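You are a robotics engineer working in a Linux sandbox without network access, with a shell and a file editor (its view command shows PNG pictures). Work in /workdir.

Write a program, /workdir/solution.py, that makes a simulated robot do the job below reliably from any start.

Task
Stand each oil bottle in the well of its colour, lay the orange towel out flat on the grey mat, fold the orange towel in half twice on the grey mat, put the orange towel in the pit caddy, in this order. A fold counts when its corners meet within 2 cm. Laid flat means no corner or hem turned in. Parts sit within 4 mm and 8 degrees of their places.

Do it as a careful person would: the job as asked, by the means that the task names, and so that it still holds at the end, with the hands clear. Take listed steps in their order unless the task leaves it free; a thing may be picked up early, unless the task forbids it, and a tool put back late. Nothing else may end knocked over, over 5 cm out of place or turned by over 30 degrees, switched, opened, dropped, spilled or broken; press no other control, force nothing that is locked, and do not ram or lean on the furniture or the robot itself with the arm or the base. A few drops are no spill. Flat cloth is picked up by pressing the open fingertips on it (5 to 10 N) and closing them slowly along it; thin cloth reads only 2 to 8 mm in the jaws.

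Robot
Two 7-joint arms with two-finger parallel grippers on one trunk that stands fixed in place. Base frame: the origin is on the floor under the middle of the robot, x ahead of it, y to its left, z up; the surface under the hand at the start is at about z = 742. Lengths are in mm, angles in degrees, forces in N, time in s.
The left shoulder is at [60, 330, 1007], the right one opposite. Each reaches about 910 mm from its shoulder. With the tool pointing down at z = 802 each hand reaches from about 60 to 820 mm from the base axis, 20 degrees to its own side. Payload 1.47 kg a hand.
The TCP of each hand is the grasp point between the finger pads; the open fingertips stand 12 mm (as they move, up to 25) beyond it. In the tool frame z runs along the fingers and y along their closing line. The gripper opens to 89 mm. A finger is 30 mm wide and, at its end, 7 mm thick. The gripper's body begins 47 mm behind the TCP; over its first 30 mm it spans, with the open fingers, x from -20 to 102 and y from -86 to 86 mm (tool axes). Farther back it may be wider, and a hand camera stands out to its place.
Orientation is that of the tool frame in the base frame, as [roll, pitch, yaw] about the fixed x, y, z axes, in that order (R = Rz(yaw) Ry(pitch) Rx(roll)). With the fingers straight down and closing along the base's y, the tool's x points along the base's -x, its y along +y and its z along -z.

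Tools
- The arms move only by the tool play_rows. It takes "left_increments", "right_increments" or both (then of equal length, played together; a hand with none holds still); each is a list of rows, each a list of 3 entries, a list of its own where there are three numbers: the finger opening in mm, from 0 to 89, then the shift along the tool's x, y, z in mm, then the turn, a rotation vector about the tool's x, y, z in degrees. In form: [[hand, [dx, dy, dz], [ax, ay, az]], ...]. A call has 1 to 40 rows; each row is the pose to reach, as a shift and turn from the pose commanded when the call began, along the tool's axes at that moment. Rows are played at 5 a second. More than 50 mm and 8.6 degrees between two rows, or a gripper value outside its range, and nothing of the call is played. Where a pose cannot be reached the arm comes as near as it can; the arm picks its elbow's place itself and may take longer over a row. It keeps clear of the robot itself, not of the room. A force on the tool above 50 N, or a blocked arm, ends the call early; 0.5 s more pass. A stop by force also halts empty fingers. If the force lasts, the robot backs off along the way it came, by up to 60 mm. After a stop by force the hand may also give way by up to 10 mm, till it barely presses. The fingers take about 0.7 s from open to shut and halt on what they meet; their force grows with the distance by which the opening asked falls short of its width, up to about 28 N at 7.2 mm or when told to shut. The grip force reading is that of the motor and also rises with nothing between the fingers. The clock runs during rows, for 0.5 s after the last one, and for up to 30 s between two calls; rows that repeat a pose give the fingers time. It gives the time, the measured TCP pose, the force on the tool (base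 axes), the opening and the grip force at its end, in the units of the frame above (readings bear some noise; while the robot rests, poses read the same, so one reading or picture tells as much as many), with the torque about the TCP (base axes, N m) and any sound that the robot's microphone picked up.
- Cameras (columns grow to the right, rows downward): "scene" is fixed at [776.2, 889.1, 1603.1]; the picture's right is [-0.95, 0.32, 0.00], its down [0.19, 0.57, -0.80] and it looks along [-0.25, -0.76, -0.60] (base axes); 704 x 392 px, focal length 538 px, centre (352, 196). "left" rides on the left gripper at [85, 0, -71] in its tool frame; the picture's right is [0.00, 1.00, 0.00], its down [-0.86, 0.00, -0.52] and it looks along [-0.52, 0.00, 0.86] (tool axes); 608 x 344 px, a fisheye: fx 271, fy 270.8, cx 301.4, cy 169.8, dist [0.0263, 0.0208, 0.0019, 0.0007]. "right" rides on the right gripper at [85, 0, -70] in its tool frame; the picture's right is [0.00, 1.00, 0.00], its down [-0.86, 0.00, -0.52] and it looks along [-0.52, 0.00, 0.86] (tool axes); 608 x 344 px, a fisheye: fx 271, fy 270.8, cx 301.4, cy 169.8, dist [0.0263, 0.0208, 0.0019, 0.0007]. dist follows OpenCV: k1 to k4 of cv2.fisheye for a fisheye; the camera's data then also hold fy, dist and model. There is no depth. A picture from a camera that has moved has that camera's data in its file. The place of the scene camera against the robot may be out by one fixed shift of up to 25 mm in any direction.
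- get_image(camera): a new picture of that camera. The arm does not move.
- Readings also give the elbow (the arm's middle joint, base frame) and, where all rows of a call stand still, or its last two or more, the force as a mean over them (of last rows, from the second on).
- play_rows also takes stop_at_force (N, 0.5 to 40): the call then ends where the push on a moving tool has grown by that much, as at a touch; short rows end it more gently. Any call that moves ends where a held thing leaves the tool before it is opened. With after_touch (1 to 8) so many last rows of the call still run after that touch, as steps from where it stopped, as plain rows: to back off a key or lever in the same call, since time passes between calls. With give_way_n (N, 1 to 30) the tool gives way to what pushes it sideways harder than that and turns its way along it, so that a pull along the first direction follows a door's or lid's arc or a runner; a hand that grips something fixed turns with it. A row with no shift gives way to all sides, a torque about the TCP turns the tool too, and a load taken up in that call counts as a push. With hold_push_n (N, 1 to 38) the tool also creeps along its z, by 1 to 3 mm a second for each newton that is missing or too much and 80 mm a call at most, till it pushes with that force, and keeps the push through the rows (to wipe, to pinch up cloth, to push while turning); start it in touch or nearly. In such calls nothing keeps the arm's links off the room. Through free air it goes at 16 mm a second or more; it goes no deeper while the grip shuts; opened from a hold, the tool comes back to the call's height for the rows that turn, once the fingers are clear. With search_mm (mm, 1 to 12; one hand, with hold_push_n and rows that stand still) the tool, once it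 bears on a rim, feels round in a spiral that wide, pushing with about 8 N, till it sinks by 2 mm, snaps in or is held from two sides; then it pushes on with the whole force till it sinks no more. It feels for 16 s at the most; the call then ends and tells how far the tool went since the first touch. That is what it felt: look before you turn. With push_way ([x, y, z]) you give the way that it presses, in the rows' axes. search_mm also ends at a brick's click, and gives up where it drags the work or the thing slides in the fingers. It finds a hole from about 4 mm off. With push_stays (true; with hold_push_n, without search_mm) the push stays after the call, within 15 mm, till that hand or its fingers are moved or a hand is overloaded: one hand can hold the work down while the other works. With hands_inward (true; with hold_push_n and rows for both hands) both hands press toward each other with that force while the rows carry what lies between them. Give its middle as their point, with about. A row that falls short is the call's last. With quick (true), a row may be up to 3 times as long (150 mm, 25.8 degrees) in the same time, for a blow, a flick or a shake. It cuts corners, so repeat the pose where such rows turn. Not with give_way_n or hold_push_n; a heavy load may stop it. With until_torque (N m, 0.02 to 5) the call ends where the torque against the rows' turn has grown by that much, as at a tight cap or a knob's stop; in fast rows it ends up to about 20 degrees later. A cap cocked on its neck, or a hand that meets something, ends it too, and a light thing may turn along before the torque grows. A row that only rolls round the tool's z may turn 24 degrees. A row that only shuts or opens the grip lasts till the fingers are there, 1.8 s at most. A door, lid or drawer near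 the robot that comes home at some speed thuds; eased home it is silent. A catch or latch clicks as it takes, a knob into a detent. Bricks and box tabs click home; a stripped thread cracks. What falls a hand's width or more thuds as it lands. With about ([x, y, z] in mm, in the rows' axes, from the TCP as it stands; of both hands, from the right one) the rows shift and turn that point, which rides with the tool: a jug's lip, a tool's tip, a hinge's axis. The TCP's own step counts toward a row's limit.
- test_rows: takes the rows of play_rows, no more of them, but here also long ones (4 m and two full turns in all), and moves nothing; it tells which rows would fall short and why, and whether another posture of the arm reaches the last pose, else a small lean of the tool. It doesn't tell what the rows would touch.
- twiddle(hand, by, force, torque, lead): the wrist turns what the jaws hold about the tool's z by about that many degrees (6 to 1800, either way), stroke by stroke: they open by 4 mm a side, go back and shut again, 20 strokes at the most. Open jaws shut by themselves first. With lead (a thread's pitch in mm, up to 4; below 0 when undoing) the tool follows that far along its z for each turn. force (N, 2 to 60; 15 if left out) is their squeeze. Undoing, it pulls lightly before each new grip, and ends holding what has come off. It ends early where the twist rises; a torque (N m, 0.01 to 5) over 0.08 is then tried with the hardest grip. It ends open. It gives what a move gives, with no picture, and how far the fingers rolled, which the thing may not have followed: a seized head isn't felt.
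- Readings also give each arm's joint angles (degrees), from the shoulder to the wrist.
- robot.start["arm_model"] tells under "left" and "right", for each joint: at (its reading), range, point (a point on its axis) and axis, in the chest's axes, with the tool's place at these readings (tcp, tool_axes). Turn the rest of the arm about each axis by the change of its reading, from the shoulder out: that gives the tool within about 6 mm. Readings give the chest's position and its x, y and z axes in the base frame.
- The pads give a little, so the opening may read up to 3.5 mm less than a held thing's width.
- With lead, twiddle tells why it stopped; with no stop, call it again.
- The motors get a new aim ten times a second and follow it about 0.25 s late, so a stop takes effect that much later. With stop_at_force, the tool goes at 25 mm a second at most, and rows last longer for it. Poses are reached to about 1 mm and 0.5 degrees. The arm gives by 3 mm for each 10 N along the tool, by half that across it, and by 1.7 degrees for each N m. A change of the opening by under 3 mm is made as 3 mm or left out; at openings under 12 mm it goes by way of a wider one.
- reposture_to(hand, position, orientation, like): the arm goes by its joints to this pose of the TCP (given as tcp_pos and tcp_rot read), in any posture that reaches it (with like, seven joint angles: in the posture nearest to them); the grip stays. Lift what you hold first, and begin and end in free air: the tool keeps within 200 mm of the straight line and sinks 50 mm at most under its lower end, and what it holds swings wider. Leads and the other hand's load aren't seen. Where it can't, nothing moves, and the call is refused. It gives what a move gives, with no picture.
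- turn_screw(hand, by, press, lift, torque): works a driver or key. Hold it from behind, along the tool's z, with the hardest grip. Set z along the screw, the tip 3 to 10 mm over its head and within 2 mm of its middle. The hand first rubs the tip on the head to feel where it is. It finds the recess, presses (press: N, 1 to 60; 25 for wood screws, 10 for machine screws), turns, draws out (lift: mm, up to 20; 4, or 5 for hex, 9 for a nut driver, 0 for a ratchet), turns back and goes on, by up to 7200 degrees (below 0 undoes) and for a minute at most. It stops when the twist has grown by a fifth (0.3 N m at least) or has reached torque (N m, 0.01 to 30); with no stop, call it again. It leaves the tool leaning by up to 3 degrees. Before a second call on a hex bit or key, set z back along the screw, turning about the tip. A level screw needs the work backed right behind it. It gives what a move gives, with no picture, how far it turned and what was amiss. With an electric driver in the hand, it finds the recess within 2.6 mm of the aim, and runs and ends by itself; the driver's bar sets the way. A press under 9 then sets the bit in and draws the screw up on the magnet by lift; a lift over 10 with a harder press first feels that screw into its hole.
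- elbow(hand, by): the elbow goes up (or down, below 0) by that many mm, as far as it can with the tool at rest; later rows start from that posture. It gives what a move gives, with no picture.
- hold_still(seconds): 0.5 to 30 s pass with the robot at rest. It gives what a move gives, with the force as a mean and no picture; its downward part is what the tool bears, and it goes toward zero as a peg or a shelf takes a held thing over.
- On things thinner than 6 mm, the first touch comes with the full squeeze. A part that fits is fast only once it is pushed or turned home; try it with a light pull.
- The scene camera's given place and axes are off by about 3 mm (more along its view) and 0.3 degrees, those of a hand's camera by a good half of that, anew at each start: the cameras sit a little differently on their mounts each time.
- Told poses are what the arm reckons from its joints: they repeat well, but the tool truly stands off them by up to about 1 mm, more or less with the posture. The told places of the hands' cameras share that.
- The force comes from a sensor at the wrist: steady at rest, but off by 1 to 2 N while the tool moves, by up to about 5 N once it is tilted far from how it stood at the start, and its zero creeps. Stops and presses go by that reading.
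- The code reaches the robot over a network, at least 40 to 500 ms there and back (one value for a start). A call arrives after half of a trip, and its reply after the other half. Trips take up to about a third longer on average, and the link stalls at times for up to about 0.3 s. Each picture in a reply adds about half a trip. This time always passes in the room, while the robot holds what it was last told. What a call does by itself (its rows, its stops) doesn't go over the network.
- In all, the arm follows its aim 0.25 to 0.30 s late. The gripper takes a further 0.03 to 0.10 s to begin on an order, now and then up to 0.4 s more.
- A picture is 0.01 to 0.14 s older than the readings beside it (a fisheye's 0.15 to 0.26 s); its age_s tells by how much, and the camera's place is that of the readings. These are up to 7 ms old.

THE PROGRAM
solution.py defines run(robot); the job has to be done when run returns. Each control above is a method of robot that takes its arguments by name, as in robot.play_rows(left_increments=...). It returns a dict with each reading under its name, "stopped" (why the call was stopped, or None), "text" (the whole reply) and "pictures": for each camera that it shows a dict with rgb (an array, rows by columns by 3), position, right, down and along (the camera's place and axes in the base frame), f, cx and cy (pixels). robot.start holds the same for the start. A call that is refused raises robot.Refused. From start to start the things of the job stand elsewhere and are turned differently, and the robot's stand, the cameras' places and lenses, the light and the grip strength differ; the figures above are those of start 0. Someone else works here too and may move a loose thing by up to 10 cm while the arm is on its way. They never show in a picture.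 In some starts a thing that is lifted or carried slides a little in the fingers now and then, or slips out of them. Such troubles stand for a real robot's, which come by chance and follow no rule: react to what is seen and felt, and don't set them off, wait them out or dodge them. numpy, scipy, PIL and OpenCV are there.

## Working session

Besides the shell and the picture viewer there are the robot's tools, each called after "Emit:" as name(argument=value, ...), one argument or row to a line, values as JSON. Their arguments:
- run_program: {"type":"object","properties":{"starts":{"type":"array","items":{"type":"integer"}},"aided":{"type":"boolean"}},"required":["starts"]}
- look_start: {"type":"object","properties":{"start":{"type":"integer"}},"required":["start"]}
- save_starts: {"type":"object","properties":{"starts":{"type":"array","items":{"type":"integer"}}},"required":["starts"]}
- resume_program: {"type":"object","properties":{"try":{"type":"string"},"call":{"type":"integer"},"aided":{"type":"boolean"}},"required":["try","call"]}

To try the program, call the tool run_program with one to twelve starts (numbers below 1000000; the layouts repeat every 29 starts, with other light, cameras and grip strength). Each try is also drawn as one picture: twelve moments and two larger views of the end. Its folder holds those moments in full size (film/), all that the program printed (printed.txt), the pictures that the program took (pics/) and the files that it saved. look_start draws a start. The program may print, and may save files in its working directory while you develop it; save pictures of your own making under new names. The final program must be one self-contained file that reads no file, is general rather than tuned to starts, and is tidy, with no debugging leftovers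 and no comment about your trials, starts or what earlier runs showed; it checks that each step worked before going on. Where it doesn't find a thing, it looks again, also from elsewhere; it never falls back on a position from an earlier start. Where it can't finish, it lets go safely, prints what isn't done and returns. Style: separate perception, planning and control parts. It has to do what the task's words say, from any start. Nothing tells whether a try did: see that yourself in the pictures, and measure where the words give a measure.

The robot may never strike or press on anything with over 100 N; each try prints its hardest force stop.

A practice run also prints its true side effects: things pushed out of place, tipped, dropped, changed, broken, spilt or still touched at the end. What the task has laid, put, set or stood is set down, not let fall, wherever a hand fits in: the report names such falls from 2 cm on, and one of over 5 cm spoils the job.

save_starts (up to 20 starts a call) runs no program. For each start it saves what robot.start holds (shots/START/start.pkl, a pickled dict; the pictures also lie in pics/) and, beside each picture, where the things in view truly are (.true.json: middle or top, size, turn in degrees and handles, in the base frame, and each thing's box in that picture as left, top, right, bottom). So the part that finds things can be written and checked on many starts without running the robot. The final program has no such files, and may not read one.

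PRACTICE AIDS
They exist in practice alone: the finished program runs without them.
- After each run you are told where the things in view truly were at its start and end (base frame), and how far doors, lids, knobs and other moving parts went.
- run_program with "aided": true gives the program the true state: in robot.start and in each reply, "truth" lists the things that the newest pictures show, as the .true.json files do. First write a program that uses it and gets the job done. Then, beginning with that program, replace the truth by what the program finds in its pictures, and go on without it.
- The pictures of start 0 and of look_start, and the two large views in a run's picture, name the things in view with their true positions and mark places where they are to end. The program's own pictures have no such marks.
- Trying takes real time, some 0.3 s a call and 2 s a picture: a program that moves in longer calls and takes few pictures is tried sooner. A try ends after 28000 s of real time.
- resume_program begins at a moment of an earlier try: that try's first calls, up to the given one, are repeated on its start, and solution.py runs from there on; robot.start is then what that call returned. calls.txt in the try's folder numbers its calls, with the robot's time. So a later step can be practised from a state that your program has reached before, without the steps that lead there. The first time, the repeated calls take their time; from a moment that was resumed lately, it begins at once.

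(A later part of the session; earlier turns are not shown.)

Emit:
run_program(
  starts=[823078,809710,56639,89932,83553,346004,796840,163568,702274,771643,639317,814277],
  aided=true,
)

```text
start 823078: the program ran to its end; ended at 972 s after 433 calls; force stops 0; side effects: none; picture: runs/082_start823078/film.png
truly, at the start (base frame, mm): pit caddy middle [676.0, 47.0, 760.0], turned -89.0 degrees; green capped oil middle [625.0, -11.0, 791.0], turned -89.0 degrees; yellow capped oil middle [622.0, 101.0, 791.0], turned -89.0 degrees; red capped oil middle [674.0, 19.0, 791.0], turned -89.0 degrees; blue capped oil middle [624.0, 45.0, 791.0], turned -89.0 degrees; purple capped oil middle [673.0, 75.0, 791.0], turned -89.0 degrees; orange towel middle [386.0, 120.0, 760.0], its own corners [[385.0, 91.0, 743.0], [489.0, 131.0, 750.0], [405.0, 220.0, 757.0], [407.0, 7.0, 743.0]], 27% lying open; grey mat top [565.0, -305.0, 741.0], turned 90.0 degrees; pit caddy top [696.0, 47.0, 744.0], turned 91.0 degrees; brown spares carton right bottom flap middle [599.0, 415.0, 744.0], turned to -0.0 degrees (shut 90.0, open 0.0); brown spares carton back bottom flap middle [595.0, 445.0, 751.0], turned to 0.0 degrees (shut 90.0, open 0.0)
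truly, at the end (base frame, mm): pit caddy middle [676.0, 47.0, 760.0], turned -89.0 degrees; green capped oil middle [560.0, 116.0, 791.0], turned -98.0 degrees; yellow capped oil middle [560.0, 79.0, 791.0], turned -88.0 degrees; red capped oil middle [562.0, 44.0, 791.0], turned -89.0 degrees; blue capped oil middle [563.0, 8.0, 791.0], turned -88.0 degrees; purple capped oil middle [563.0, -26.0, 791.0], turned -88.0 degrees; orange towel middle [696.0, 48.0, 759.0], its own corners [[776.0, 114.0, 747.0], [779.0, 117.0, 753.0], [777.0, 108.0, 769.0], [769.0, 100.0, 747.0]], 26% lying open; grey mat top [565.0, -305.0, 741.0], turned 90.0 degrees; pit caddy top [696.0, 47.0, 744.0], turned 91.0 degrees; red tape gun middle [724.0, 252.0, 769.0], turned 10.0 degrees; brown spares carton back top flap middle [768.0, 445.0, 751.0], turned to 0.0 degrees (shut 90.0, open 0.0); brown spares carton back wall middle [682.0, 445.0, 751.0], turned to 178.0 degrees (shut 90.0, open 0.0); brown spares carton back bottom flap middle [595.0, 445.0, 751.0], turned to 0.0 degrees (shut 90.0, open 0.0); folded club t-shirt middle [445.0, -655.0, 771.0], turned -89.0 degrees; folded club t-shirt middle [455.0, -650.0, 750.0], turned -91.0 degrees; carton leaflet middle [1009.0, 500.0, 873.0], turned -90.0 degrees
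truly, parts that move: brown spares carton right bottom flap turns from 90 (shut) to 0 (open) degrees: -0 at the start, -0 to -0 on the way, -0 at the end; brown spares carton back bottom flap turns from 90 (shut) to 0 (open) degrees: 0 at the start, 0 to 0 on the way, 0 at the end; brown spares carton back wall turns from 90 (shut) to 0 (open) degrees: 178 at the start, 178 to 178 on the way, 178 at the end; brown spares carton right wall turns from 90 (shut) to 0 (open) degrees: 2 at the start, 2 to 2 on the way, 2 at the end; brown spares carton front bottom flap turns from 90 (shut) to 0 (open) degrees: 0 at the start, 0 to 0 on the way, 0 at the end; brown spares carton back top flap turns from 90 (shut) to 0 (open) degrees: 0 at the start, 0 to 0 on the way, 0 at the end; brown spares carton left bottom flap turns from 90 (shut) to 0 (open) degrees: 0 at the start, 0 to 0 on the way, 0 at the end; brown spares carton right top flap turns from 90 (shut) to 0 (open) degrees: -0 at the start, -0 to -0 on the way, -0 at the end
F63 F18 S17 S20

start 809710: the program ran to its end; ended at 789 s after 413 calls; force stops 0; side effects: none; picture: runs/082_start809710/film.png
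truly, at the start (base frame, mm): pit caddy middle [631.0, 4.0, 761.0], turned -166.0 degrees; green capped oil middle [564.0, 41.0, 793.0], turned -166.0 degrees; yellow capped oil middle [673.0, 68.0, 792.0], turned -166.0 degrees; red capped oil middle [603.0, -1.0, 793.0], turned -166.0 degrees; blue capped oil middle [618.0, 55.0, 792.0], turned -166.0 degrees; purple capped oil middle [658.0, 13.0, 793.0], turned -166.0 degrees; orange towel middle [323.0, 154.0, 762.0], its own corners [[334.0, 143.0, 743.0], [412.0, 199.0, 751.0], [356.0, 238.0, 776.0], [361.0, 19.0, 743.0]], 25% lying open; grey mat top [465.0, -255.0, 741.0], turned 90.0 degrees; pit caddy top [636.0, -16.0, 745.0], turned 14.0 degrees; red tape gun middle [624.0, 302.0, 769.0], turned 10.0 degrees; brown spares carton right bottom flap middle [499.0, 465.0, 744.0], turned to -0.0 degrees (shut 90.0, open 0.0); brown spares carton back bottom flap middle [495.0, 495.0, 751.0], turned to 0.0 degrees (shut 90.0, open 0.0); brown spares carton right wall middle [582.0, 465.0, 744.0], turned to 2.0 degrees (shut 90.0, open 0.0)
truly, at the end (base frame, mm): pit caddy middle [631.0, 4.0, 761.0], turned -166.0 degrees; green capped oil middle [672.0, 133.0, 792.0], turned -165.0 degrees; yellow capped oil middle [637.0, 123.0, 792.0], turned -166.0 degrees; red capped oil middle [603.0, 116.0, 792.0], turned -166.0 degrees; blue capped oil middle [568.0, 106.0, 792.0], turned -165.0 degrees; purple capped oil middle [535.0, 98.0, 792.0], turned -166.0 degrees; orange towel middle [395.0, -151.0, 755.0], its own corners [[492.0, -104.0, 744.0], [495.0, -105.0, 758.0], [486.0, -95.0, 753.0], [468.0, -89.0, 751.0]], 27% lying open; grey mat top [465.0, -255.0, 741.0], turned 90.0 degrees; pit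 caddy top [636.0, -15.0, 746.0], turned 14.0 degrees; folded club t-shirt middle [345.0, -605.0, 771.0], turned -89.0 degrees; folded club t-shirt middle [355.0, -601.0, 750.0], turned -91.0 degrees; red tape gun middle [624.0, 302.0, 769.0], turned 10.0 degrees; teal club t-shirt middle [636.0, -600.0, 766.0], its own corners (two of the hem, then the upper outer ends) [[644.0, -583.0, 741.0], [586.0, -617.0, 741.0], [549.0, -639.0, 745.0], [709.0, -534.0, 741.0]], the middle of its top edge [521.0, -601.0, 741.0], 24% lying open
truly, parts that move: brown spares carton right bottom flap turns from 90 (shut) to 0 (open) degrees: -0 at the start, -0 to -0 on the way, -0 at the end; brown spares carton back bottom flap turns from 90 (shut) to 0 (open) degrees: 0 at the start, 0 to 0 on the way, 0 at the end; brown spares carton right wall turns from 90 (shut) to 0 (open) degrees: 2 at the start, 2 to 2 on the way, 2 at the end; brown spares carton back wall turns from 90 (shut) to 0 (open) degrees: 178 at the start, 178 to 178 on the way, 178 at the end; brown spares carton back top flap turns from 90 (shut) to 0 (open) degrees: 0 at the start, 0 to 0 on the way, 0 at the end; brown spares carton right top flap turns from 90 (shut) to 0 (open) degrees: -0 at the start, -0 to -0 on the way, -0 at the end; brown spares carton front bottom flap turns from 90 (shut) to 0 (open) degrees: 0 at the start, 0 to 0 on the way, 0 at the end; brown spares carton left bottom flap turns from 90 (shut) to 0 (open) degrees: 0 at the start, 0 to 0 on the way, 0 at the end
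F22 S17 S19 F31

start 56639: the program ran to its end; ended at 1381 s after 678 calls; force stops 0; side effects: none; picture: runs/082_start56639/film.png
truly, at the start (base frame, mm): pit caddy middle [576.0, 67.0, 761.0], turned 158.0 degrees; green capped oil middle [543.0, 136.0, 792.0], turned 158.0 degrees; yellow capped oil middle [647.0, 95.0, 793.0], turned 158.0 degrees; red capped oil middle [550.0, 79.0, 793.0], turned 158.0 degrees; blue capped oil middle [595.0, 116.0, 792.0], turned 158.0 degrees; purple capped oil middle [602.0, 59.0, 793.0], turned 158.0 degrees; orange towel middle [279.0, 206.0, 760.0], its own corners [[289.0, 156.0, 743.0], [356.0, 271.0, 748.0], [294.0, 303.0, 757.0], [359.0, 97.0, 743.0]], 28% lying open; grey mat top [465.0, -205.0, 741.0], turned 90.0 degrees; pit caddy top [568.0, 48.0, 745.0], turned -22.0 degrees; red tape gun middle [624.0, 352.0, 769.0], turned 10.0 degrees; brown spares carton right bottom flap middle [499.0, 515.0, 744.0], turned to -0.0 degrees (shut 90.0, open 0.0)
truly, at the end (base frame, mm): pit caddy middle [576.0, 67.0, 761.0], turned 158.0 degrees; green capped oil middle [684.0, 147.0, 792.0], turned 158.0 degrees; yellow capped oil middle [650.0, 161.0, 792.0], turned 158.0 degrees; red capped oil middle [618.0, 174.0, 792.0], turned 158.0 degrees; blue capped oil middle [584.0, 186.0, 792.0], turned 158.0 degrees; purple capped oil middle [552.0, 200.0, 792.0], turned 159.0 degrees; orange towel middle [568.0, 44.0, 760.0], its own corners [[587.0, -55.0, 749.0], [601.0, -59.0, 763.0], [601.0, -60.0, 755.0], [608.0, -44.0, 752.0]], 26% lying open; grey mat top [465.0, -205.0, 741.0], turned 90.0 degrees; pit caddy top [568.0, 48.0, 745.0], turned -22.0 degrees; folded club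 t-shirt middle [346.0, -564.0, 771.0], turned -84.0 degrees; folded club t-shirt middle [356.0, -551.0, 750.0], turned -90.0 degrees; teal club t-shirt middle [636.0, -550.0, 766.0], its own corners (two of the hem, then the upper outer ends) [[644.0, -533.0, 741.0], [586.0, -567.0, 741.0], [549.0, -589.0, 745.0], [709.0, -484.0, 741.0]], the middle of its top edge [521.0, -551.0, 741.0], 24% lying open; red tape gun middle [624.0, 352.0, 769.0], turned 10.0 degrees
truly, parts that move: brown spares carton right bottom flap turns from 90 (shut) to 0 (open) degrees: -0 at the start, -0 to -0 on the way, -0 at the end; brown spares carton right wall turns from 90 (shut) to 0 (open) degrees: 2 at the start, 2 to 2 on the way, 2 at the end; brown spares carton back bottom flap turns from 90 (shut) to 0 (open) degrees: 0 at the start, 0 to 0 on the way, 0 at the end; brown spares carton back wall turns from 90 (shut) to 0 (open) degrees: 178 at the start, 178 to 178 on the way, 178 at the end; brown spares carton back top flap turns from 90 (shut) to 0 (open) degrees: 0 at the start, 0 to 0 on the way, 0 at the end; brown spares carton front bottom flap turns from 90 (shut) to 0 (open) degrees: 0 at the start, 0 to 0 on the way, 0 at the end; brown spares carton right top flap turns from 90 (shut) to 0 (open) degrees: -0 at the start, -0 to -0 on the way, -0 at the end
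F85 F29 S26 S24

start 89932: the program crashed; ended at 149 s after 104 calls; force stops 0; side effects: none; picture: runs/082_start89932/film.png
truly, at the start (base frame, mm): pit caddy middle [639.0, 53.0, 760.0], turned -87.0 degrees; green capped oil middle [590.0, -5.0, 791.0], turned -87.0 degrees; yellow capped oil middle [584.0, 106.0, 791.0], turned -87.0 degrees; red capped oil middle [639.0, 25.0, 791.0], turned -87.0 degrees; blue capped oil middle [587.0, 51.0, 791.0], turned -87.0 degrees; purple capped oil middle [636.0, 81.0, 791.0], turned -87.0 degrees; orange towel middle [344.0, 18.0, 761.0], its own corners [[342.0, -12.0, 743.0], [445.0, 57.0, 749.0], [400.0, 90.0, 757.0], [358.0, -112.0, 766.0]], 28% lying open; grey mat top [515.0, -305.0, 741.0], turned 90.0 degrees; pit caddy top [659.0, 54.0, 744.0], turned 93.0 degrees; red tape gun middle [674.0, 252.0, 769.0], turned 10.0 degrees; brown spares carton right bottom flap middle [549.0, 415.0, 744.0], turned to -0.0 degrees (shut 90.0, open 0.0); brown spares carton back bottom flap middle [545.0, 445.0, 751.0], turned to 0.0 degrees (shut 90.0, open 0.0); brown spares carton right wall middle [632.0, 415.0, 744.0], turned to 2.0 degrees (shut 90.0, open 0.0)
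truly, at the end (base frame, mm): pit caddy middle [639.0, 53.0, 760.0], turned -87.0 degrees; green capped oil middle [521.0, 119.0, 791.0], turned -87.0 degrees; yellow capped oil middle [524.0, 82.0, 791.0], turned -87.0 degrees; red capped oil middle [526.0, 47.0, 791.0], turned -87.0 degrees; blue capped oil middle [527.0, 12.0, 791.0], turned -87.0 degrees; purple capped oil middle [611.0, 7.0, 757.0], turned -87.0 degrees; orange towel middle [344.0, 18.0, 761.0], its own corners [[342.0, -12.0, 743.0], [445.0, 57.0, 749.0], [400.0, 90.0, 757.0], [358.0, -112.0, 766.0]], 28% lying open; grey mat top [515.0, -305.0, 741.0], turned 90.0 degrees; pit caddy top [659.0, 54.0, 744.0], turned 93.0 degrees; red tape gun middle [674.0, 252.0, 769.0], turned 10.0 degrees; folded club t-shirt middle [395.0, -655.0, 771.0], turned -89.0 degrees; brown spares carton right bottom flap middle [549.0, 415.0, 744.0], turned to -0.0 degrees (shut 90.0, open 0.0); brown spares carton right wall middle [632.0, 415.0, 744.0], turned to 2.0 degrees (shut 90.0, open 0.0); folded club t-shirt middle [405.0, -650.0, 750.0], turned -91.0 degrees; brown spares carton back bottom flap middle [545.0, 445.0, 751.0], turned to 0.0 degrees (shut 90.0, open 0.0); brown spares carton back wall middle [632.0, 445.0, 751.0], turned to 178.0 degrees (shut 90.0, open 0.0)
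truly, parts that move: brown spares carton right bottom flap turns from 90 (shut) to 0 (open) degrees: -0 at the start, -0 to -0 on the way, -0 at the end; brown spares carton back bottom flap turns from 90 (shut) to 0 (open) degrees: 0 at the start, 0 to 0 on the way, 0 at the end; brown spares carton right wall turns from 90 (shut) to 0 (open) degrees: 2 at the start, 2 to 2 on the way, 2 at the end; brown spares carton back wall turns from 90 (shut) to 0 (open) degrees: 178 at the start, 178 to 178 on the way, 178 at the end; brown spares carton back top flap turns from 90 (shut) to 0 (open) degrees: 0 at the start, 0 to 0 on the way, 0 at the end
Traceback (most recent call last):
  File "solution.py", line 1822, in run
    def run(robot): _run(_Robot(robot))
                    ~~~~^^^^^^^^^^^^^^^
  File "solution.py", line 1759, in run
    B=Bottles(A); B.stand_all()
                  ~~~~~~~~~~~^^
  File "solution.py", line 1478, in stand_all
    raise GiveUp("not every bottle could be stood in its well")
<run_path>.GiveUp: not every bottle could be stood in its well

start 83553: the program ran to its end; ended at 1249 s after 616 calls; force stops 0; side effects: none; picture: runs/082_start83553/film.png
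truly, at the start (base frame, mm): pit caddy middle [574.0, 115.0, 761.0], turned 172.0 degrees; green capped oil middle [526.0, 174.0, 792.0], turned 172.0 degrees; yellow capped oil middle [637.0, 159.0, 792.0], turned 172.0 degrees; red capped oil middle [547.0, 121.0, 793.0], turned 172.0 degrees; blue capped oil middle [582.0, 167.0, 792.0], turned 172.0 degrees; purple capped oil middle [602.0, 113.0, 793.0], turned 172.0 degrees; orange towel middle [283.0, 255.0, 756.0], its own corners [[301.0, 251.0, 743.0], [369.0, 317.0, 743.0], [319.0, 332.0, 784.0], [330.0, 103.0, 764.0]], 29% lying open; grey mat top [515.0, -155.0, 741.0], turned 90.0 degrees; pit caddy top [572.0, 95.0, 745.0], turned -8.0 degrees; red tape gun middle [674.0, 402.0, 769.0], turned 10.0 degrees; brown spares carton right bottom flap middle [549.0, 565.0, 744.0], turned to -0.0 degrees (shut 90.0, open 0.0); brown spares carton back bottom flap middle [545.0, 595.0, 751.0], turned to 0.0 degrees (shut 90.0, open 0.0); brown spares carton right wall middle [632.0, 565.0, 744.0], turned to 2.0 degrees (shut 90.0, open 0.0); brown spares carton back wall middle [632.0, 595.0, 751.0], turned to 178.0 degrees (shut 90.0, open 0.0)
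truly, at the end (base frame, mm): pit caddy middle [575.0, 115.0, 761.0], turned 172.0 degrees; green capped oil middle [661.0, 219.0, 792.0], turned 172.0 degrees; yellow capped oil middle [626.0, 224.0, 792.0], turned 172.0 degrees; red capped oil middle [590.0, 229.0, 792.0], turned 172.0 degrees; blue capped oil middle [555.0, 234.0, 792.0], turned 172.0 degrees; purple capped oil middle [521.0, 239.0, 792.0], turned -177.0 degrees; orange towel middle [575.0, 92.0, 761.0], its own corners [[631.0, 0.0, 749.0], [614.0, 0.0, 761.0], [608.0, 3.0, 771.0], [608.0, 6.0, 749.0]], 26% lying open; grey mat top [515.0, -155.0, 741.0], turned 90.0 degrees; pit caddy top [572.0, 95.0, 745.0], turned -8.0 degrees; folded club t-shirt middle [395.0, -505.0, 771.0], turned -89.0 degrees; folded club t-shirt middle [405.0, -500.0, 750.0], turned -91.0 degrees; red tape gun middle [674.0, 402.0, 769.0], turned 10.0 degrees; teal club t-shirt middle [686.0, -500.0, 766.0], its own corners (two of the hem, then the upper outer ends) [[694.0, -483.0, 741.0], [636.0, -517.0, 741.0], [599.0, -539.0, 745.0], [759.0, -434.0, 741.0]], the middle of its top edge [571.0, -501.0, 741.0], 24% lying open
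truly, parts that move: brown spares carton right bottom flap turns from 90 (shut) to 0 (open) degrees: -0 at the start, -0 to -0 on the way, -0 at the end; brown spares carton back bottom flap turns from 90 (shut) to 0 (open) degrees: 0 at the start, 0 to 0 on the way, 0 at the end; brown spares carton right wall turns from 90 (shut) to 0 (open) degrees: 2 at the start, 2 to 2 on the way, 2 at the end; brown spares carton back wall turns from 90 (shut) to 0 (open) degrees: 178 at the start, 178 to 178 on the way, 178 at the end; brown spares carton back top flap turns from 90 (shut) to 0 (open) degrees: 0 at the start, 0 to 0 on the way, 0 at the end; brown spares carton right top flap turns from 90 (shut) to 0 (open) degrees: -0 at the start, -0 to -0 on the way, -0 at the end
F28 S28 S29 F22 S23 S24

start 346004: the program ran to its end; ended at 1026 s after 489 calls; force stops 0; side effects: none; picture: runs/082_start346004/film.png
truly, at the start (base frame, mm): pit caddy middle [588.0, 162.0, 760.0], turned -90.0 degrees; green capped oil middle [536.0, 106.0, 791.0], turned -90.0 degrees; yellow capped oil middle [536.0, 218.0, 791.0], turned -90.0 degrees; red capped oil middle [586.0, 134.0, 791.0], turned -90.0 degrees; blue capped oil middle [536.0, 162.0, 791.0], turned -90.0 degrees; purple capped oil middle [586.0, 190.0, 791.0], turned -90.0 degrees; orange towel middle [308.0, 214.0, 759.0], its own corners [[323.0, 192.0, 743.0], [397.0, 281.0, 749.0], [200.0, 278.0, 743.0], [359.0, 115.0, 746.0]], 30% lying open; grey mat top [465.0, -205.0, 741.0], turned 90.0 degrees; pit caddy top [608.0, 162.0, 744.0], turned 90.0 degrees; red tape gun middle [624.0, 352.0, 769.0], turned 10.0 degrees; brown spares carton right bottom flap middle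 [499.0, 515.0, 744.0], turned to -0.0 degrees (shut 90.0, open 0.0); brown spares carton back bottom flap middle [495.0, 545.0, 751.0], turned to 0.0 degrees (shut 90.0, open 0.0); brown spares carton right wall middle [582.0, 515.0, 744.0], turned to 2.0 degrees (shut 90.0, open 0.0); brown spares carton back wall middle [582.0, 545.0, 751.0], turned to 178.0 degrees (shut 90.0, open 0.0); brown spares carton back top flap middle [668.0, 545.0, 751.0], turned to 0.0 degrees (shut 90.0, open 0.0)
truly, at the end (base frame, mm): pit caddy middle [588.0, 162.0, 760.0], turned -90.0 degrees; green capped oil middle [474.0, 234.0, 791.0], turned -90.0 degrees; yellow capped oil middle [474.0, 198.0, 791.0], turned -89.0 degrees; red capped oil middle [474.0, 163.0, 791.0], turned -82.0 degrees; blue capped oil middle [474.0, 127.0, 791.0], turned -90.0 degrees; purple capped oil middle [474.0, 92.0, 791.0], turned -91.0 degrees; orange towel middle [616.0, 161.0, 759.0], its own corners [[694.0, 234.0, 752.0], [683.0, 232.0, 752.0], [704.0, 218.0, 747.0], [695.0, 233.0, 766.0]], 26% lying open; grey mat top [465.0, -205.0, 741.0], turned 90.0 degrees; pit caddy top [608.0, 162.0, 744.0], turned 90.0 degrees; red tape gun middle [624.0, 352.0, 769.0], turned 10.0 degrees; brown spares carton right wall middle [582.0, 515.0, 744.0], turned to 2.0 degrees (shut 90.0, open 0.0); brown spares carton back top flap middle [668.0, 545.0, 751.0], turned to 0.0 degrees (shut 90.0, open 0.0); brown spares carton back wall middle [582.0, 545.0, 751.0], turned to 178.0 degrees (shut 90.0, open 0.0); folded club t-shirt middle [345.0, -555.0, 771.0], turned -89.0 degrees; brown spares carton back bottom flap middle [495.0, 545.0, 751.0], turned to 0.0 degrees (shut 90.0, open 0.0); folded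 club t-shirt middle [355.0, -551.0, 750.0], turned -91.0 degrees
truly, parts that move: brown spares carton right bottom flap turns from 90 (shut) to 0 (open) degrees: -0 at the start, -0 to -0 on the way, -0 at the end; brown spares carton back bottom flap turns from 90 (shut) to 0 (open) degrees: 0 at the start, 0 to 0 on the way, 0 at the end; brown spares carton right wall turns from 90 (shut) to 0 (open) degrees: 2 at the start, 2 to 2 on the way, 2 at the end; brown spares carton back wall turns from 90 (shut) to 0 (open) degrees: 178 at the start, 178 to 178 on the way, 178 at the end; brown spares carton back top flap turns from 90 (shut) to 0 (open) degrees: 0 at the start, 0 to 0 on the way, 0 at the end; brown spares carton front bottom flap turns from 90 (shut) to 0 (open) degrees: 0 at the start, 0 to 0 on the way, 0 at the end; brown spares carton right top flap turns from 90 (shut) to 0 (open) degrees: -0 at the start, -0 to -0 on the way, -0 at the end
F22 S12 S23 F28 S28 S25

start 796840: the program ran to its end; ended at 1233 s after 554 calls; force stops 0; side effects: none; picture: runs/082_start796840/film.png
truly, at the start (base frame, mm): pit caddy middle [524.0, 37.0, 761.0], turned -166.0 degrees; green capped oil middle [457.0, 74.0, 792.0], turned -166.0 degrees; yellow capped oil middle [566.0, 101.0, 792.0], turned -166.0 degrees; red capped oil middle [496.0, 32.0, 793.0], turned -166.0 degrees; blue capped oil middle [512.0, 87.0, 792.0], turned -166.0 degrees; purple capped oil middle [551.0, 46.0, 793.0], turned -166.0 degrees; orange towel middle [243.0, 109.0, 760.0], its own corners [[240.0, 72.0, 743.0], [345.0, 126.0, 749.0], [304.0, 156.0, 759.0], [268.0, 2.0, 743.0]], 28% lying open; grey mat top [465.0, -255.0, 741.0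], turned 90.0 degrees; pit caddy top [529.0, 17.0, 745.0], turned 14.0 degrees; red tape gun middle [624.0, 302.0, 769.0], turned 10.0 degrees; brown spares carton right bottom flap middle [499.0, 465.0, 744.0], turned to -0.0 degrees (shut 90.0, open 0.0); brown spares carton back bottom flap middle [495.0, 495.0, 751.0], turned to 0.0 degrees (shut 90.0, open 0.0)
truly, at the end (base frame, mm): pit caddy middle [524.0, 37.0, 761.0], turned -166.0 degrees; green capped oil middle [565.0, 165.0, 792.0], turned -166.0 degrees; yellow capped oil middle [531.0, 157.0, 792.0], turned -166.0 degrees; red capped oil middle [497.0, 148.0, 792.0], turned -166.0 degrees; blue capped oil middle [463.0, 140.0, 792.0], turned -166.0 degrees; purple capped oil middle [428.0, 131.0, 792.0], turned -166.0 degrees; orange towel middle [534.0, 15.0, 760.0], its own corners [[611.0, -39.0, 754.0], [620.0, -42.0, 767.0], [607.0, -46.0, 779.0], [606.0, -40.0, 749.0]], 26% lying open; grey mat top [465.0, -255.0, 741.0], turned 90.0 degrees; pit caddy top [529.0, 17.0, 745.0], turned 14.0 degrees; red tape gun middle [624.0, 302.0, 769.0], turned 10.0 degrees; folded club t-shirt middle [345.0, -605.0, 771.0], turned -89.0 degrees; folded club t-shirt middle [355.0, -601.0, 750.0], turned -91.0 degrees; teal club t-shirt middle [636.0, -600.0, 766.0], its own corners (two of the hem, then the upper outer ends) [[644.0, -583.0, 741.0], [586.0, -617.0, 741.0], [549.0, -639.0, 745.0], [709.0, -534.0, 741.0]], the middle of its top edge [521.0, -601.0, 741.0], 24% lying open
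truly, parts that move: brown spares carton right bottom flap turns from 90 (shut) to 0 (open) degrees: -0 at the start, -0 to -0 on the way, -0 at the end; brown spares carton back bottom flap turns from 90 (shut) to 0 (open) degrees: 0 at the start, 0 to 0 on the way, 0 at the end; brown spares carton right wall turns from 90 (shut) to 0 (open) degrees: 2 at the start, 2 to 2 on the way, 2 at the end; brown spares carton back wall turns from 90 (shut) to 0 (open) degrees: 178 at the start, 178 to 178 on the way, 178 at the end; brown spares carton back top flap turns from 90 (shut) to 0 (open) degrees: 0 at the start, 0 to 0 on the way, 0 at the end; brown spares carton front bottom flap turns from 90 (shut) to 0 (open) degrees: 0 at the start, 0 to 0 on the way, 0 at the end; brown spares carton right top flap turns from 90 (shut) to 0 (open) degrees: -0 at the start, -0 to -0 on the way, -0 at the end
F30 S22 S28 F20 S18 S14

start 163568: the program ran to its end; ended at 1023 s after 461 calls; force stops 0; side effects: none; picture: runs/082_start163568/film.png
truly, at the start (base frame, mm): pit caddy middle [716.0, 79.0, 761.0], turned -100.0 degrees; green capped oil middle [655.0, 33.0, 793.0], turned -100.0 degrees; yellow capped oil middle [674.0, 144.0, 792.0], turned -100.0 degrees; red capped oil middle [709.0, 52.0, 793.0], turned -100.0 degrees; blue capped oil middle [664.0, 89.0, 792.0], turned -100.0 degrees; purple capped oil middle [719.0, 107.0, 792.0], turned -100.0 degrees; orange towel middle [318.0, 158.0, 761.0], its own corners [[328.0, 154.0, 743.0], [415.0, 205.0, 757.0], [381.0, 230.0, 794.0], [320.0, 6.0, 751.0]], 27% lying open; grey mat top [515.0, -255.0, 741.0], turned 90.0 degrees; pit caddy top [735.0, 76.0, 745.0], turned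 80.0 degrees; red tape gun middle [674.0, 302.0, 769.0], turned 10.0 degrees; brown spares carton right bottom flap middle [550.0, 465.0, 744.0], turned to -0.0 degrees (shut 90.0, open 0.0); brown spares carton back bottom flap middle [546.0, 495.0, 751.0], turned to 0.0 degrees (shut 90.0, open 0.0)
truly, at the end (base frame, mm): pit caddy middle [716.0, 79.0, 761.0], turned -100.0 degrees; green capped oil middle [616.0, 169.0, 792.0], turned -100.0 degrees; yellow capped oil middle [609.0, 134.0, 792.0], turned -100.0 degrees; red capped oil middle [603.0, 100.0, 792.0], turned -178.0 degrees; blue capped oil middle [597.0, 65.0, 792.0], turned -100.0 degrees; purple capped oil middle [591.0, 30.0, 793.0], turned 179.0 degrees; orange towel middle [746.0, 78.0, 760.0], its own corners [[836.0, 119.0, 747.0], [842.0, 122.0, 764.0], [845.0, 120.0, 755.0], [831.0, 133.0, 750.0]], 25% lying open; grey mat top [515.0, -255.0, 741.0], turned 90.0 degrees; red tape gun middle [674.0, 302.0, 769.0], turned 10.0 degrees; folded club t-shirt middle [395.0, -605.0, 771.0], turned -89.0 degrees; brown spares carton right top flap middle [714.0, 465.0, 744.0], turned to -0.0 degrees (shut 90.0, open 0.0); folded club t-shirt middle [405.0, -601.0, 750.0], turned -91.0 degrees; brown spares carton back top flap middle [718.0, 495.0, 751.0], turned to 0.0 degrees (shut 90.0, open 0.0); brown spares carton back wall middle [632.0, 495.0, 751.0], turned to 178.0 degrees (shut 90.0, open 0.0); carton leaflet middle [959.0, 550.0, 873.0], turned -90.0 degrees
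truly, parts that move: brown spares carton right bottom flap turns from 90 (shut) to 0 (open) degrees: -0 at the start, -0 to -0 on the way, -0 at the end; brown spares carton back bottom flap turns from 90 (shut) to 0 (open) degrees: 0 at the start, 0 to 0 on the way, 0 at the end; brown spares carton right wall turns from 90 (shut) to 0 (open) degrees: 2 at the start, 2 to 2 on the way, 2 at the end; brown spares carton back wall turns from 90 (shut) to 0 (open) degrees: 178 at the start, 178 to 178 on the way, 178 at the end; brown spares carton back top flap turns from 90 (shut) to 0 (open) degrees: 0 at the start, 0 to 0 on the way, 0 at the end; brown spares carton front bottom flap turns from 90 (shut) to 0 (open) degrees: 0 at the start, 0 to 0 on the way, 0 at the end; brown spares carton right top flap turns from 90 (shut) to 0 (open) degrees: -0 at the start, -0 to -0 on the way, -0 at the end; brown spares carton left bottom flap turns from 90 (shut) to 0 (open) degrees: 0 at the start, 0 to 0 on the way, 0 at the end
F20 S19 S19 F28 S26 S19

start 702274: the program ran to its end; ended at 1204 s after 618 calls; force stops 0; side effects: none; picture: runs/082_start702274/film.png
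truly, at the start (base frame, mm): pit caddy middle [575.0, 100.0, 761.0], turned 179.0 degrees; green capped oil middle [520.0, 153.0, 792.0], turned 179.0 degrees; yellow capped oil middle [632.0, 151.0, 792.0], turned 179.0 degrees; red capped oil middle [547.0, 103.0, 792.0], turned 179.0 degrees; blue capped oil middle [576.0, 152.0, 792.0], turned 179.0 degrees; purple capped oil middle [603.0, 102.0, 792.0], turned 179.0 degrees; orange towel middle [346.0, 224.0, 760.0], its own corners [[354.0, 209.0, 743.0], [449.0, 251.0, 744.0], [271.0, 304.0, 748.0], [353.0, 107.0, 782.0]], 27% lying open; grey mat top [515.0, -205.0, 741.0], turned 90.0 degrees; pit caddy top [574.0, 80.0, 745.0], turned -1.0 degrees; brown spares carton right bottom flap middle [550.0, 515.0, 744.0], turned to -0.0 degrees (shut 90.0, open 0.0); red tape gun middle [674.0, 352.0, 769.0], turned 10.0 degrees; brown spares carton back bottom flap middle [546.0, 545.0, 751.0], turned to 0.0 degrees (shut 90.0, open 0.0); brown spares carton right wall middle [632.0, 515.0, 744.0], turned to 2.0 degrees (shut 90.0, open 0.0); brown spares carton back wall middle [632.0, 545.0, 751.0], turned to 178.0 degrees (shut 90.0, open 0.0); brown spares carton back top flap middle [718.0, 545.0, 751.0], turned to 0.0 degrees (shut 90.0, open 0.0)
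truly, at the end (base frame, mm): pit caddy middle [575.0, 100.0, 761.0], turned 179.0 degrees; green capped oil middle [648.0, 213.0, 792.0], turned -174.0 degrees; yellow capped oil middle [612.0, 214.0, 792.0], turned 179.0 degrees; red capped oil middle [577.0, 214.0, 792.0], turned 179.0 degrees; blue capped oil middle [541.0, 216.0, 792.0], turned 179.0 degrees; purple capped oil middle [506.0, 216.0, 792.0], turned 179.0 degrees; orange towel middle [576.0, 77.0, 759.0], its own corners [[641.0, 9.0, 766.0], [638.0, -14.0, 749.0], [649.0, 3.0, 753.0], [654.0, 7.0, 761.0]], 27% lying open; grey mat top [515.0, -205.0, 741.0], turned 90.0 degrees; pit caddy top [574.0, 80.0, 745.0], turned -1.0 degrees; folded club t-shirt middle [395.0, -555.0, 771.0], turned -89.0 degrees; folded club t-shirt middle [405.0, -551.0, 750.0], turned -91.0 degrees; red tape gun middle [674.0, 352.0, 769.0], turned 10.0 degrees; teal club t-shirt middle [686.0, -551.0, 766.0], its own corners (two of the hem, then the upper outer ends) [[694.0, -533.0, 741.0], [635.0, -567.0, 741.0], [599.0, -589.0, 745.0], [759.0, -485.0, 741.0]], the middle of its top edge [571.0, -551.0, 741.0], 24% lying open
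truly, parts that move: brown spares carton right bottom flap turns from 90 (shut) to 0 (open) degrees: -0 at the start, -0 to -0 on the way, -0 at the end; brown spares carton back bottom flap turns from 90 (shut) to 0 (open) degrees: 0 at the start, 0 to 0 on the way, 0 at the end; brown spares carton right wall turns from 90 (shut) to 0 (open) degrees: 2 at the start, 2 to 2 on the way, 2 at the end; brown spares carton back wall turns from 90 (shut) to 0 (open) degrees: 178 at the start, 178 to 178 on the way, 178 at the end; brown spares carton back top flap turns from 90 (shut) to 0 (open) degrees: 0 at the start, 0 to 0 on the way, 0 at the end; brown spares carton front bottom flap turns from 90 (shut) to 0 (open) degrees: 0 at the start, 0 to 0 on the way, 0 at the end; brown spares carton right top flap turns from 90 (shut) to 0 (open) degrees: -0 at the start, -0 to -0 on the way, -0 at the end
F20 S20 S20 F17 S27 S26

start 771643: the program ran to its end; ended at 1006 s after 485 calls; force stops 0; side effects: none; picture: runs/082_start771643/film.png
truly, at the start (base frame, mm): pit caddy middle [742.0, 153.0, 760.0], turned -91.0 degrees; green capped oil middle [689.0, 98.0, 791.0], turned -91.0 degrees; yellow capped oil middle [691.0, 210.0, 791.0], turned -91.0 degrees; red capped oil middle [740.0, 125.0, 791.0], turned -91.0 degrees; blue capped oil middle [690.0, 154.0, 791.0], turned -91.0 degrees; purple capped oil middle [741.0, 181.0, 791.0], turned -91.0 degrees; orange towel middle [460.0, 227.0, 763.0], its own corners [[470.0, 221.0, 743.0], [546.0, 291.0, 763.0], [486.0, 316.0, 791.0], [509.0, 102.0, 743.0]], 26% lying open; grey mat top [615.0, -205.0, 741.0], turned 90.0 degrees; pit caddy top [762.0, 152.0, 744.0], turned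 89.0 degrees; brown spares carton front bottom flap middle [646.0, 685.0, 742.0], turned to 0.0 degrees (shut 90.0, open 0.0); brown spares carton left bottom flap middle [650.0, 715.0, 748.0], turned to 0.0 degrees (shut 90.0, open 0.0); brown spares carton back bottom flap middle [646.0, 545.0, 751.0], turned to 0.0 degrees (shut 90.0, open 0.0); brown spares carton right bottom flap middle [650.0, 515.0, 744.0], turned to -0.0 degrees (shut 90.0, open 0.0)
truly, at the end (base frame, mm): pit caddy middle [742.0, 153.0, 760.0], turned -91.0 degrees; green capped oil middle [630.0, 226.0, 791.0], turned -91.0 degrees; yellow capped oil middle [629.0, 191.0, 791.0], turned -91.0 degrees; purple capped oil middle [627.0, 84.0, 791.0], turned -170.0 degrees; orange towel middle [765.0, 152.0, 759.0], its own corners [[846.0, 215.0, 747.0], [850.0, 207.0, 766.0], [841.0, 227.0, 757.0], [844.0, 218.0, 753.0]], 25% lying open; grey mat top [615.0, -205.0, 741.0], turned 90.0 degrees; red tape gun middle [774.0, 352.0, 769.0], turned 10.0 degrees; brown spares carton right wall middle [732.0, 515.0, 744.0], turned to 2.0 degrees (shut 90.0, open 0.0); brown spares carton back top flap middle [818.0, 545.0, 751.0], turned to 0.0 degrees (shut 90.0, open 0.0); brown spares carton back wall middle [732.0, 545.0, 751.0], turned to 178.0 degrees (shut 90.0, open 0.0); folded club t-shirt middle [495.0, -555.0, 771.0], turned -89.0 degrees; brown spares carton back bottom flap middle [646.0, 545.0, 751.0], turned to 0.0 degrees (shut 90.0, open 0.0); folded club t-shirt middle [505.0, -551.0, 750.0], turned -91.0 degrees; carton leaflet middle [1059.0, 600.0, 873.0], turned -90.0 degrees; brown spares carton front top flap middle [818.0, 685.0, 742.0], turned to 0.0 degrees (shut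 90.0, open 0.0)
truly, parts that move: brown spares carton front bottom flap turns from 90 (shut) to 0 (open) degrees: 0 at the start, 0 to 0 on the way, 0 at the end; brown spares carton left bottom flap turns from 90 (shut) to 0 (open) degrees: 0 at the start, 0 to 0 on the way, 0 at the end; brown spares carton back bottom flap turns from 90 (shut) to 0 (open) degrees: 0 at the start, 0 to 0 on the way, 0 at the end; brown spares carton right bottom flap turns from 90 (shut) to 0 (open) degrees: -0 at the start, -0 to -0 on the way, -0 at the end; brown spares carton right wall turns from 90 (shut) to 0 (open) degrees: 2 at the start, 2 to 2 on the way, 2 at the end; brown spares carton back wall turns from 90 (shut) to 0 (open) degrees: 178 at the start, 178 to 178 on the way, 178 at the end; brown spares carton back top flap turns from 90 (shut) to 0 (open) degrees: 0 at the start, 0 to 0 on the way, 0 at the end; brown spares carton front top flap turns from 90 (shut) to 0 (open) degrees: 0 at the start, 0 to 0 on the way, 0 at the end
F25 S26 S25 F23 S22 S22

start 639317: the program ran to its end; ended at 1258 s after 610 calls; force stops 0; side effects: none; picture: runs/082_start639317/film.png
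truly, at the start (base frame, mm): pit caddy middle [643.0, -43.0, 761.0], turned -139.0 degrees; green capped oil middle [567.0, -40.0, 793.0], turned -139.0 degrees; yellow capped oil middle [651.0, 34.0, 792.0], turned -139.0 degrees; red capped oil middle [621.0, -59.0, 793.0], turned -139.0 degrees; blue capped oil middle [609.0, -3.0, 792.0], turned -139.0 degrees; purple capped oil middle [663.0, -22.0, 793.0], turned -139.0 degrees; orange towel middle [338.0, 22.0, 760.0], its own corners [[349.0, 4.0, 743.0], [429.0, 90.0, 749.0], [346.0, 116.0, 756.0], [374.0, -113.0, 744.0]], 28% lying open; grey mat top [515.0, -305.0, 741.0], turned 90.0 degrees; pit caddy top [656.0, -58.0, 745.0], turned 41.0 degrees; red tape gun middle [674.0, 252.0, 769.0], turned 10.0 degrees; brown spares carton right bottom flap middle [549.0, 415.0, 744.0], turned to -0.0 degrees (shut 90.0, open 0.0); brown spares carton right wall middle [632.0, 415.0, 744.0], turned to 2.0 degrees (shut 90.0, open 0.0); brown spares carton back bottom flap middle [545.0, 445.0, 751.0], turned to 0.0 degrees (shut 90.0, open 0.0); brown spares carton back wall middle [632.0, 445.0, 751.0], turned to 178.0 degrees (shut 90.0, open 0.0); brown spares carton right top flap middle [714.0, 415.0, 744.0], turned to -0.0 degrees (shut 90.0, open 0.0); brown spares carton back top flap middle [718.0, 445.0, 751.0], turned to 0.0 degrees (shut 90.0, open 0.0)
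truly, at the end (base frame, mm): pit caddy middle [643.0, -43.0, 761.0], turned -139.0 degrees; green capped oil middle [621.0, 90.0, 792.0], turned -139.0 degrees; yellow capped oil middle [594.0, 67.0, 792.0], turned -138.0 degrees; red capped oil middle [568.0, 43.0, 792.0], turned -139.0 degrees; blue capped oil middle [540.0, 19.0, 792.0], turned -139.0 degrees; purple capped oil middle [514.0, -4.0, 792.0], turned -67.0 degrees; orange towel middle [428.0, -202.0, 758.0], its own corners [[517.0, -149.0, 744.0], [510.0, -142.0, 744.0], [489.0, -134.0, 746.0], [492.0, -131.0, 758.0]], 24% lying open; grey mat top [515.0, -305.0, 741.0], turned 90.0 degrees; pit caddy top [656.0, -58.0, 745.0], turned 41.0 degrees; folded club t-shirt middle [395.0, -655.0, 771.0], turned -89.0 degrees; folded club t-shirt middle [405.0, -650.0, 750.0], turned -91.0 degrees; red tape gun middle [674.0, 252.0, 769.0], turned 10.0 degrees
truly, parts that move: brown spares carton right bottom flap turns from 90 (shut) to 0 (open) degrees: -0 at the start, -0 to -0 on the way, -0 at the end; brown spares carton right wall turns from 90 (shut) to 0 (open) degrees: 2 at the start, 2 to 2 on the way, 2 at the end; brown spares carton back bottom flap turns from 90 (shut) to 0 (open) degrees: 0 at the start, 0 to 0 on the way, 0 at the end; brown spares carton back wall turns from 90 (shut) to 0 (open) degrees: 178 at the start, 178 to 178 on the way, 178 at the end; brown spares carton right top flap turns from 90 (shut) to 0 (open) degrees: -0 at the start, -0 to -0 on the way, -0 at the end; brown spares carton back top flap turns from 90 (shut) to 0 (open) degrees: 0 at the start, 0 to 0 on the way, 0 at the end; brown spares carton front bottom flap turns from 90 (shut) to 0 (open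) degrees: 0 at the start, 0 to 0 on the way, 0 at the end; brown spares carton left bottom flap turns from 90 (shut) to 0 (open) degrees: 0 at the start, 0 to 0 on the way, 0 at the end
F34 F29 S32

start 814277: the program ran to its end; ended at 1344 s after 717 calls; force stops 0; side effects: none; picture: runs/082_start814277/film.png
truly, at the start (base frame, mm): pit caddy middle [626.0, 98.0, 761.0], turned -85.0 degrees; green capped oil middle [579.0, 38.0, 794.0], turned -85.0 degrees; yellow capped oil middle [570.0, 150.0, 792.0], turned -85.0 degrees; red capped oil middle [626.0, 71.0, 793.0], turned -85.0 degrees; blue capped oil middle [574.0, 94.0, 793.0], turned -85.0 degrees; purple capped oil middle [622.0, 126.0, 792.0], turned -85.0 degrees; orange towel middle [377.0, 259.0, 760.0], its own corners [[387.0, 250.0, 743.0], [467.0, 316.0, 755.0], [409.0, 333.0, 758.0], [429.0, 130.0, 743.0]], 28% lying open; grey mat top [565.0, -155.0, 741.0], turned 90.0 degrees; pit caddy top [646.0, 100.0, 745.0], turned 95.0 degrees
truly, at the end (base frame, mm): pit caddy middle [626.0, 98.0, 761.0], turned -85.0 degrees; green capped oil middle [507.0, 160.0, 792.0], turned -85.0 degrees; yellow capped oil middle [510.0, 125.0, 792.0], turned -85.0 degrees; red capped oil middle [512.0, 90.0, 793.0], turned -85.0 degrees; blue capped oil middle [515.0, 55.0, 793.0], turned -96.0 degrees; purple capped oil middle [518.0, 19.0, 794.0], turned -84.0 degrees; orange towel middle [648.0, 105.0, 760.0], its own corners [[709.0, 177.0, 764.0], [713.0, 169.0, 747.0], [727.0, 182.0, 747.0], [727.0, 178.0, 753.0]], 26% lying open; grey mat top [565.0, -155.0, 741.0], turned 90.0 degrees; pit caddy top [646.0, 100.0, 745.0], turned 95.0 degrees; red tape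 gun middle [724.0, 402.0, 769.0], turned 10.0 degrees; folded club t-shirt middle [447.0, -508.0, 771.0], turned -87.0 degrees; folded club t-shirt middle [458.0, -503.0, 750.0], turned -90.0 degrees; brown spares carton right wall middle [682.0, 565.0, 744.0], turned to 2.0 degrees (shut 90.0, open 0.0); brown spares carton right bottom flap middle [599.0, 565.0, 744.0], turned to -0.0 degrees (shut 90.0, open 0.0); brown spares carton back wall middle [682.0, 595.0, 751.0], turned to 178.0 degrees (shut 90.0, open 0.0); brown spares carton back bottom flap middle [595.0, 595.0, 751.0], turned to 0.0 degrees (shut 90.0, open 0.0)
truly, parts that move: brown spares carton right bottom flap turns from 90 (shut) to 0 (open) degrees: -0 at the start, -0 to -0 on the way, -0 at the end; brown spares carton back bottom flap turns from 90 (shut) to 0 (open) degrees: 0 at the start, 0 to 0 on the way, 0 at the end; brown spares carton right wall turns from 90 (shut) to 0 (open) degrees: 2 at the start, 2 to 2 on the way, 2 at the end; brown spares carton back wall turns from 90 (shut) to 0 (open) degrees: 178 at the start, 178 to 178 on the way, 178 at the end; brown spares carton right top flap turns from 90 (shut) to 0 (open) degrees: -0 at the start, -0 to -0 on the way, -0 at the end
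F19 S17 S18 F17 S17 S19
```

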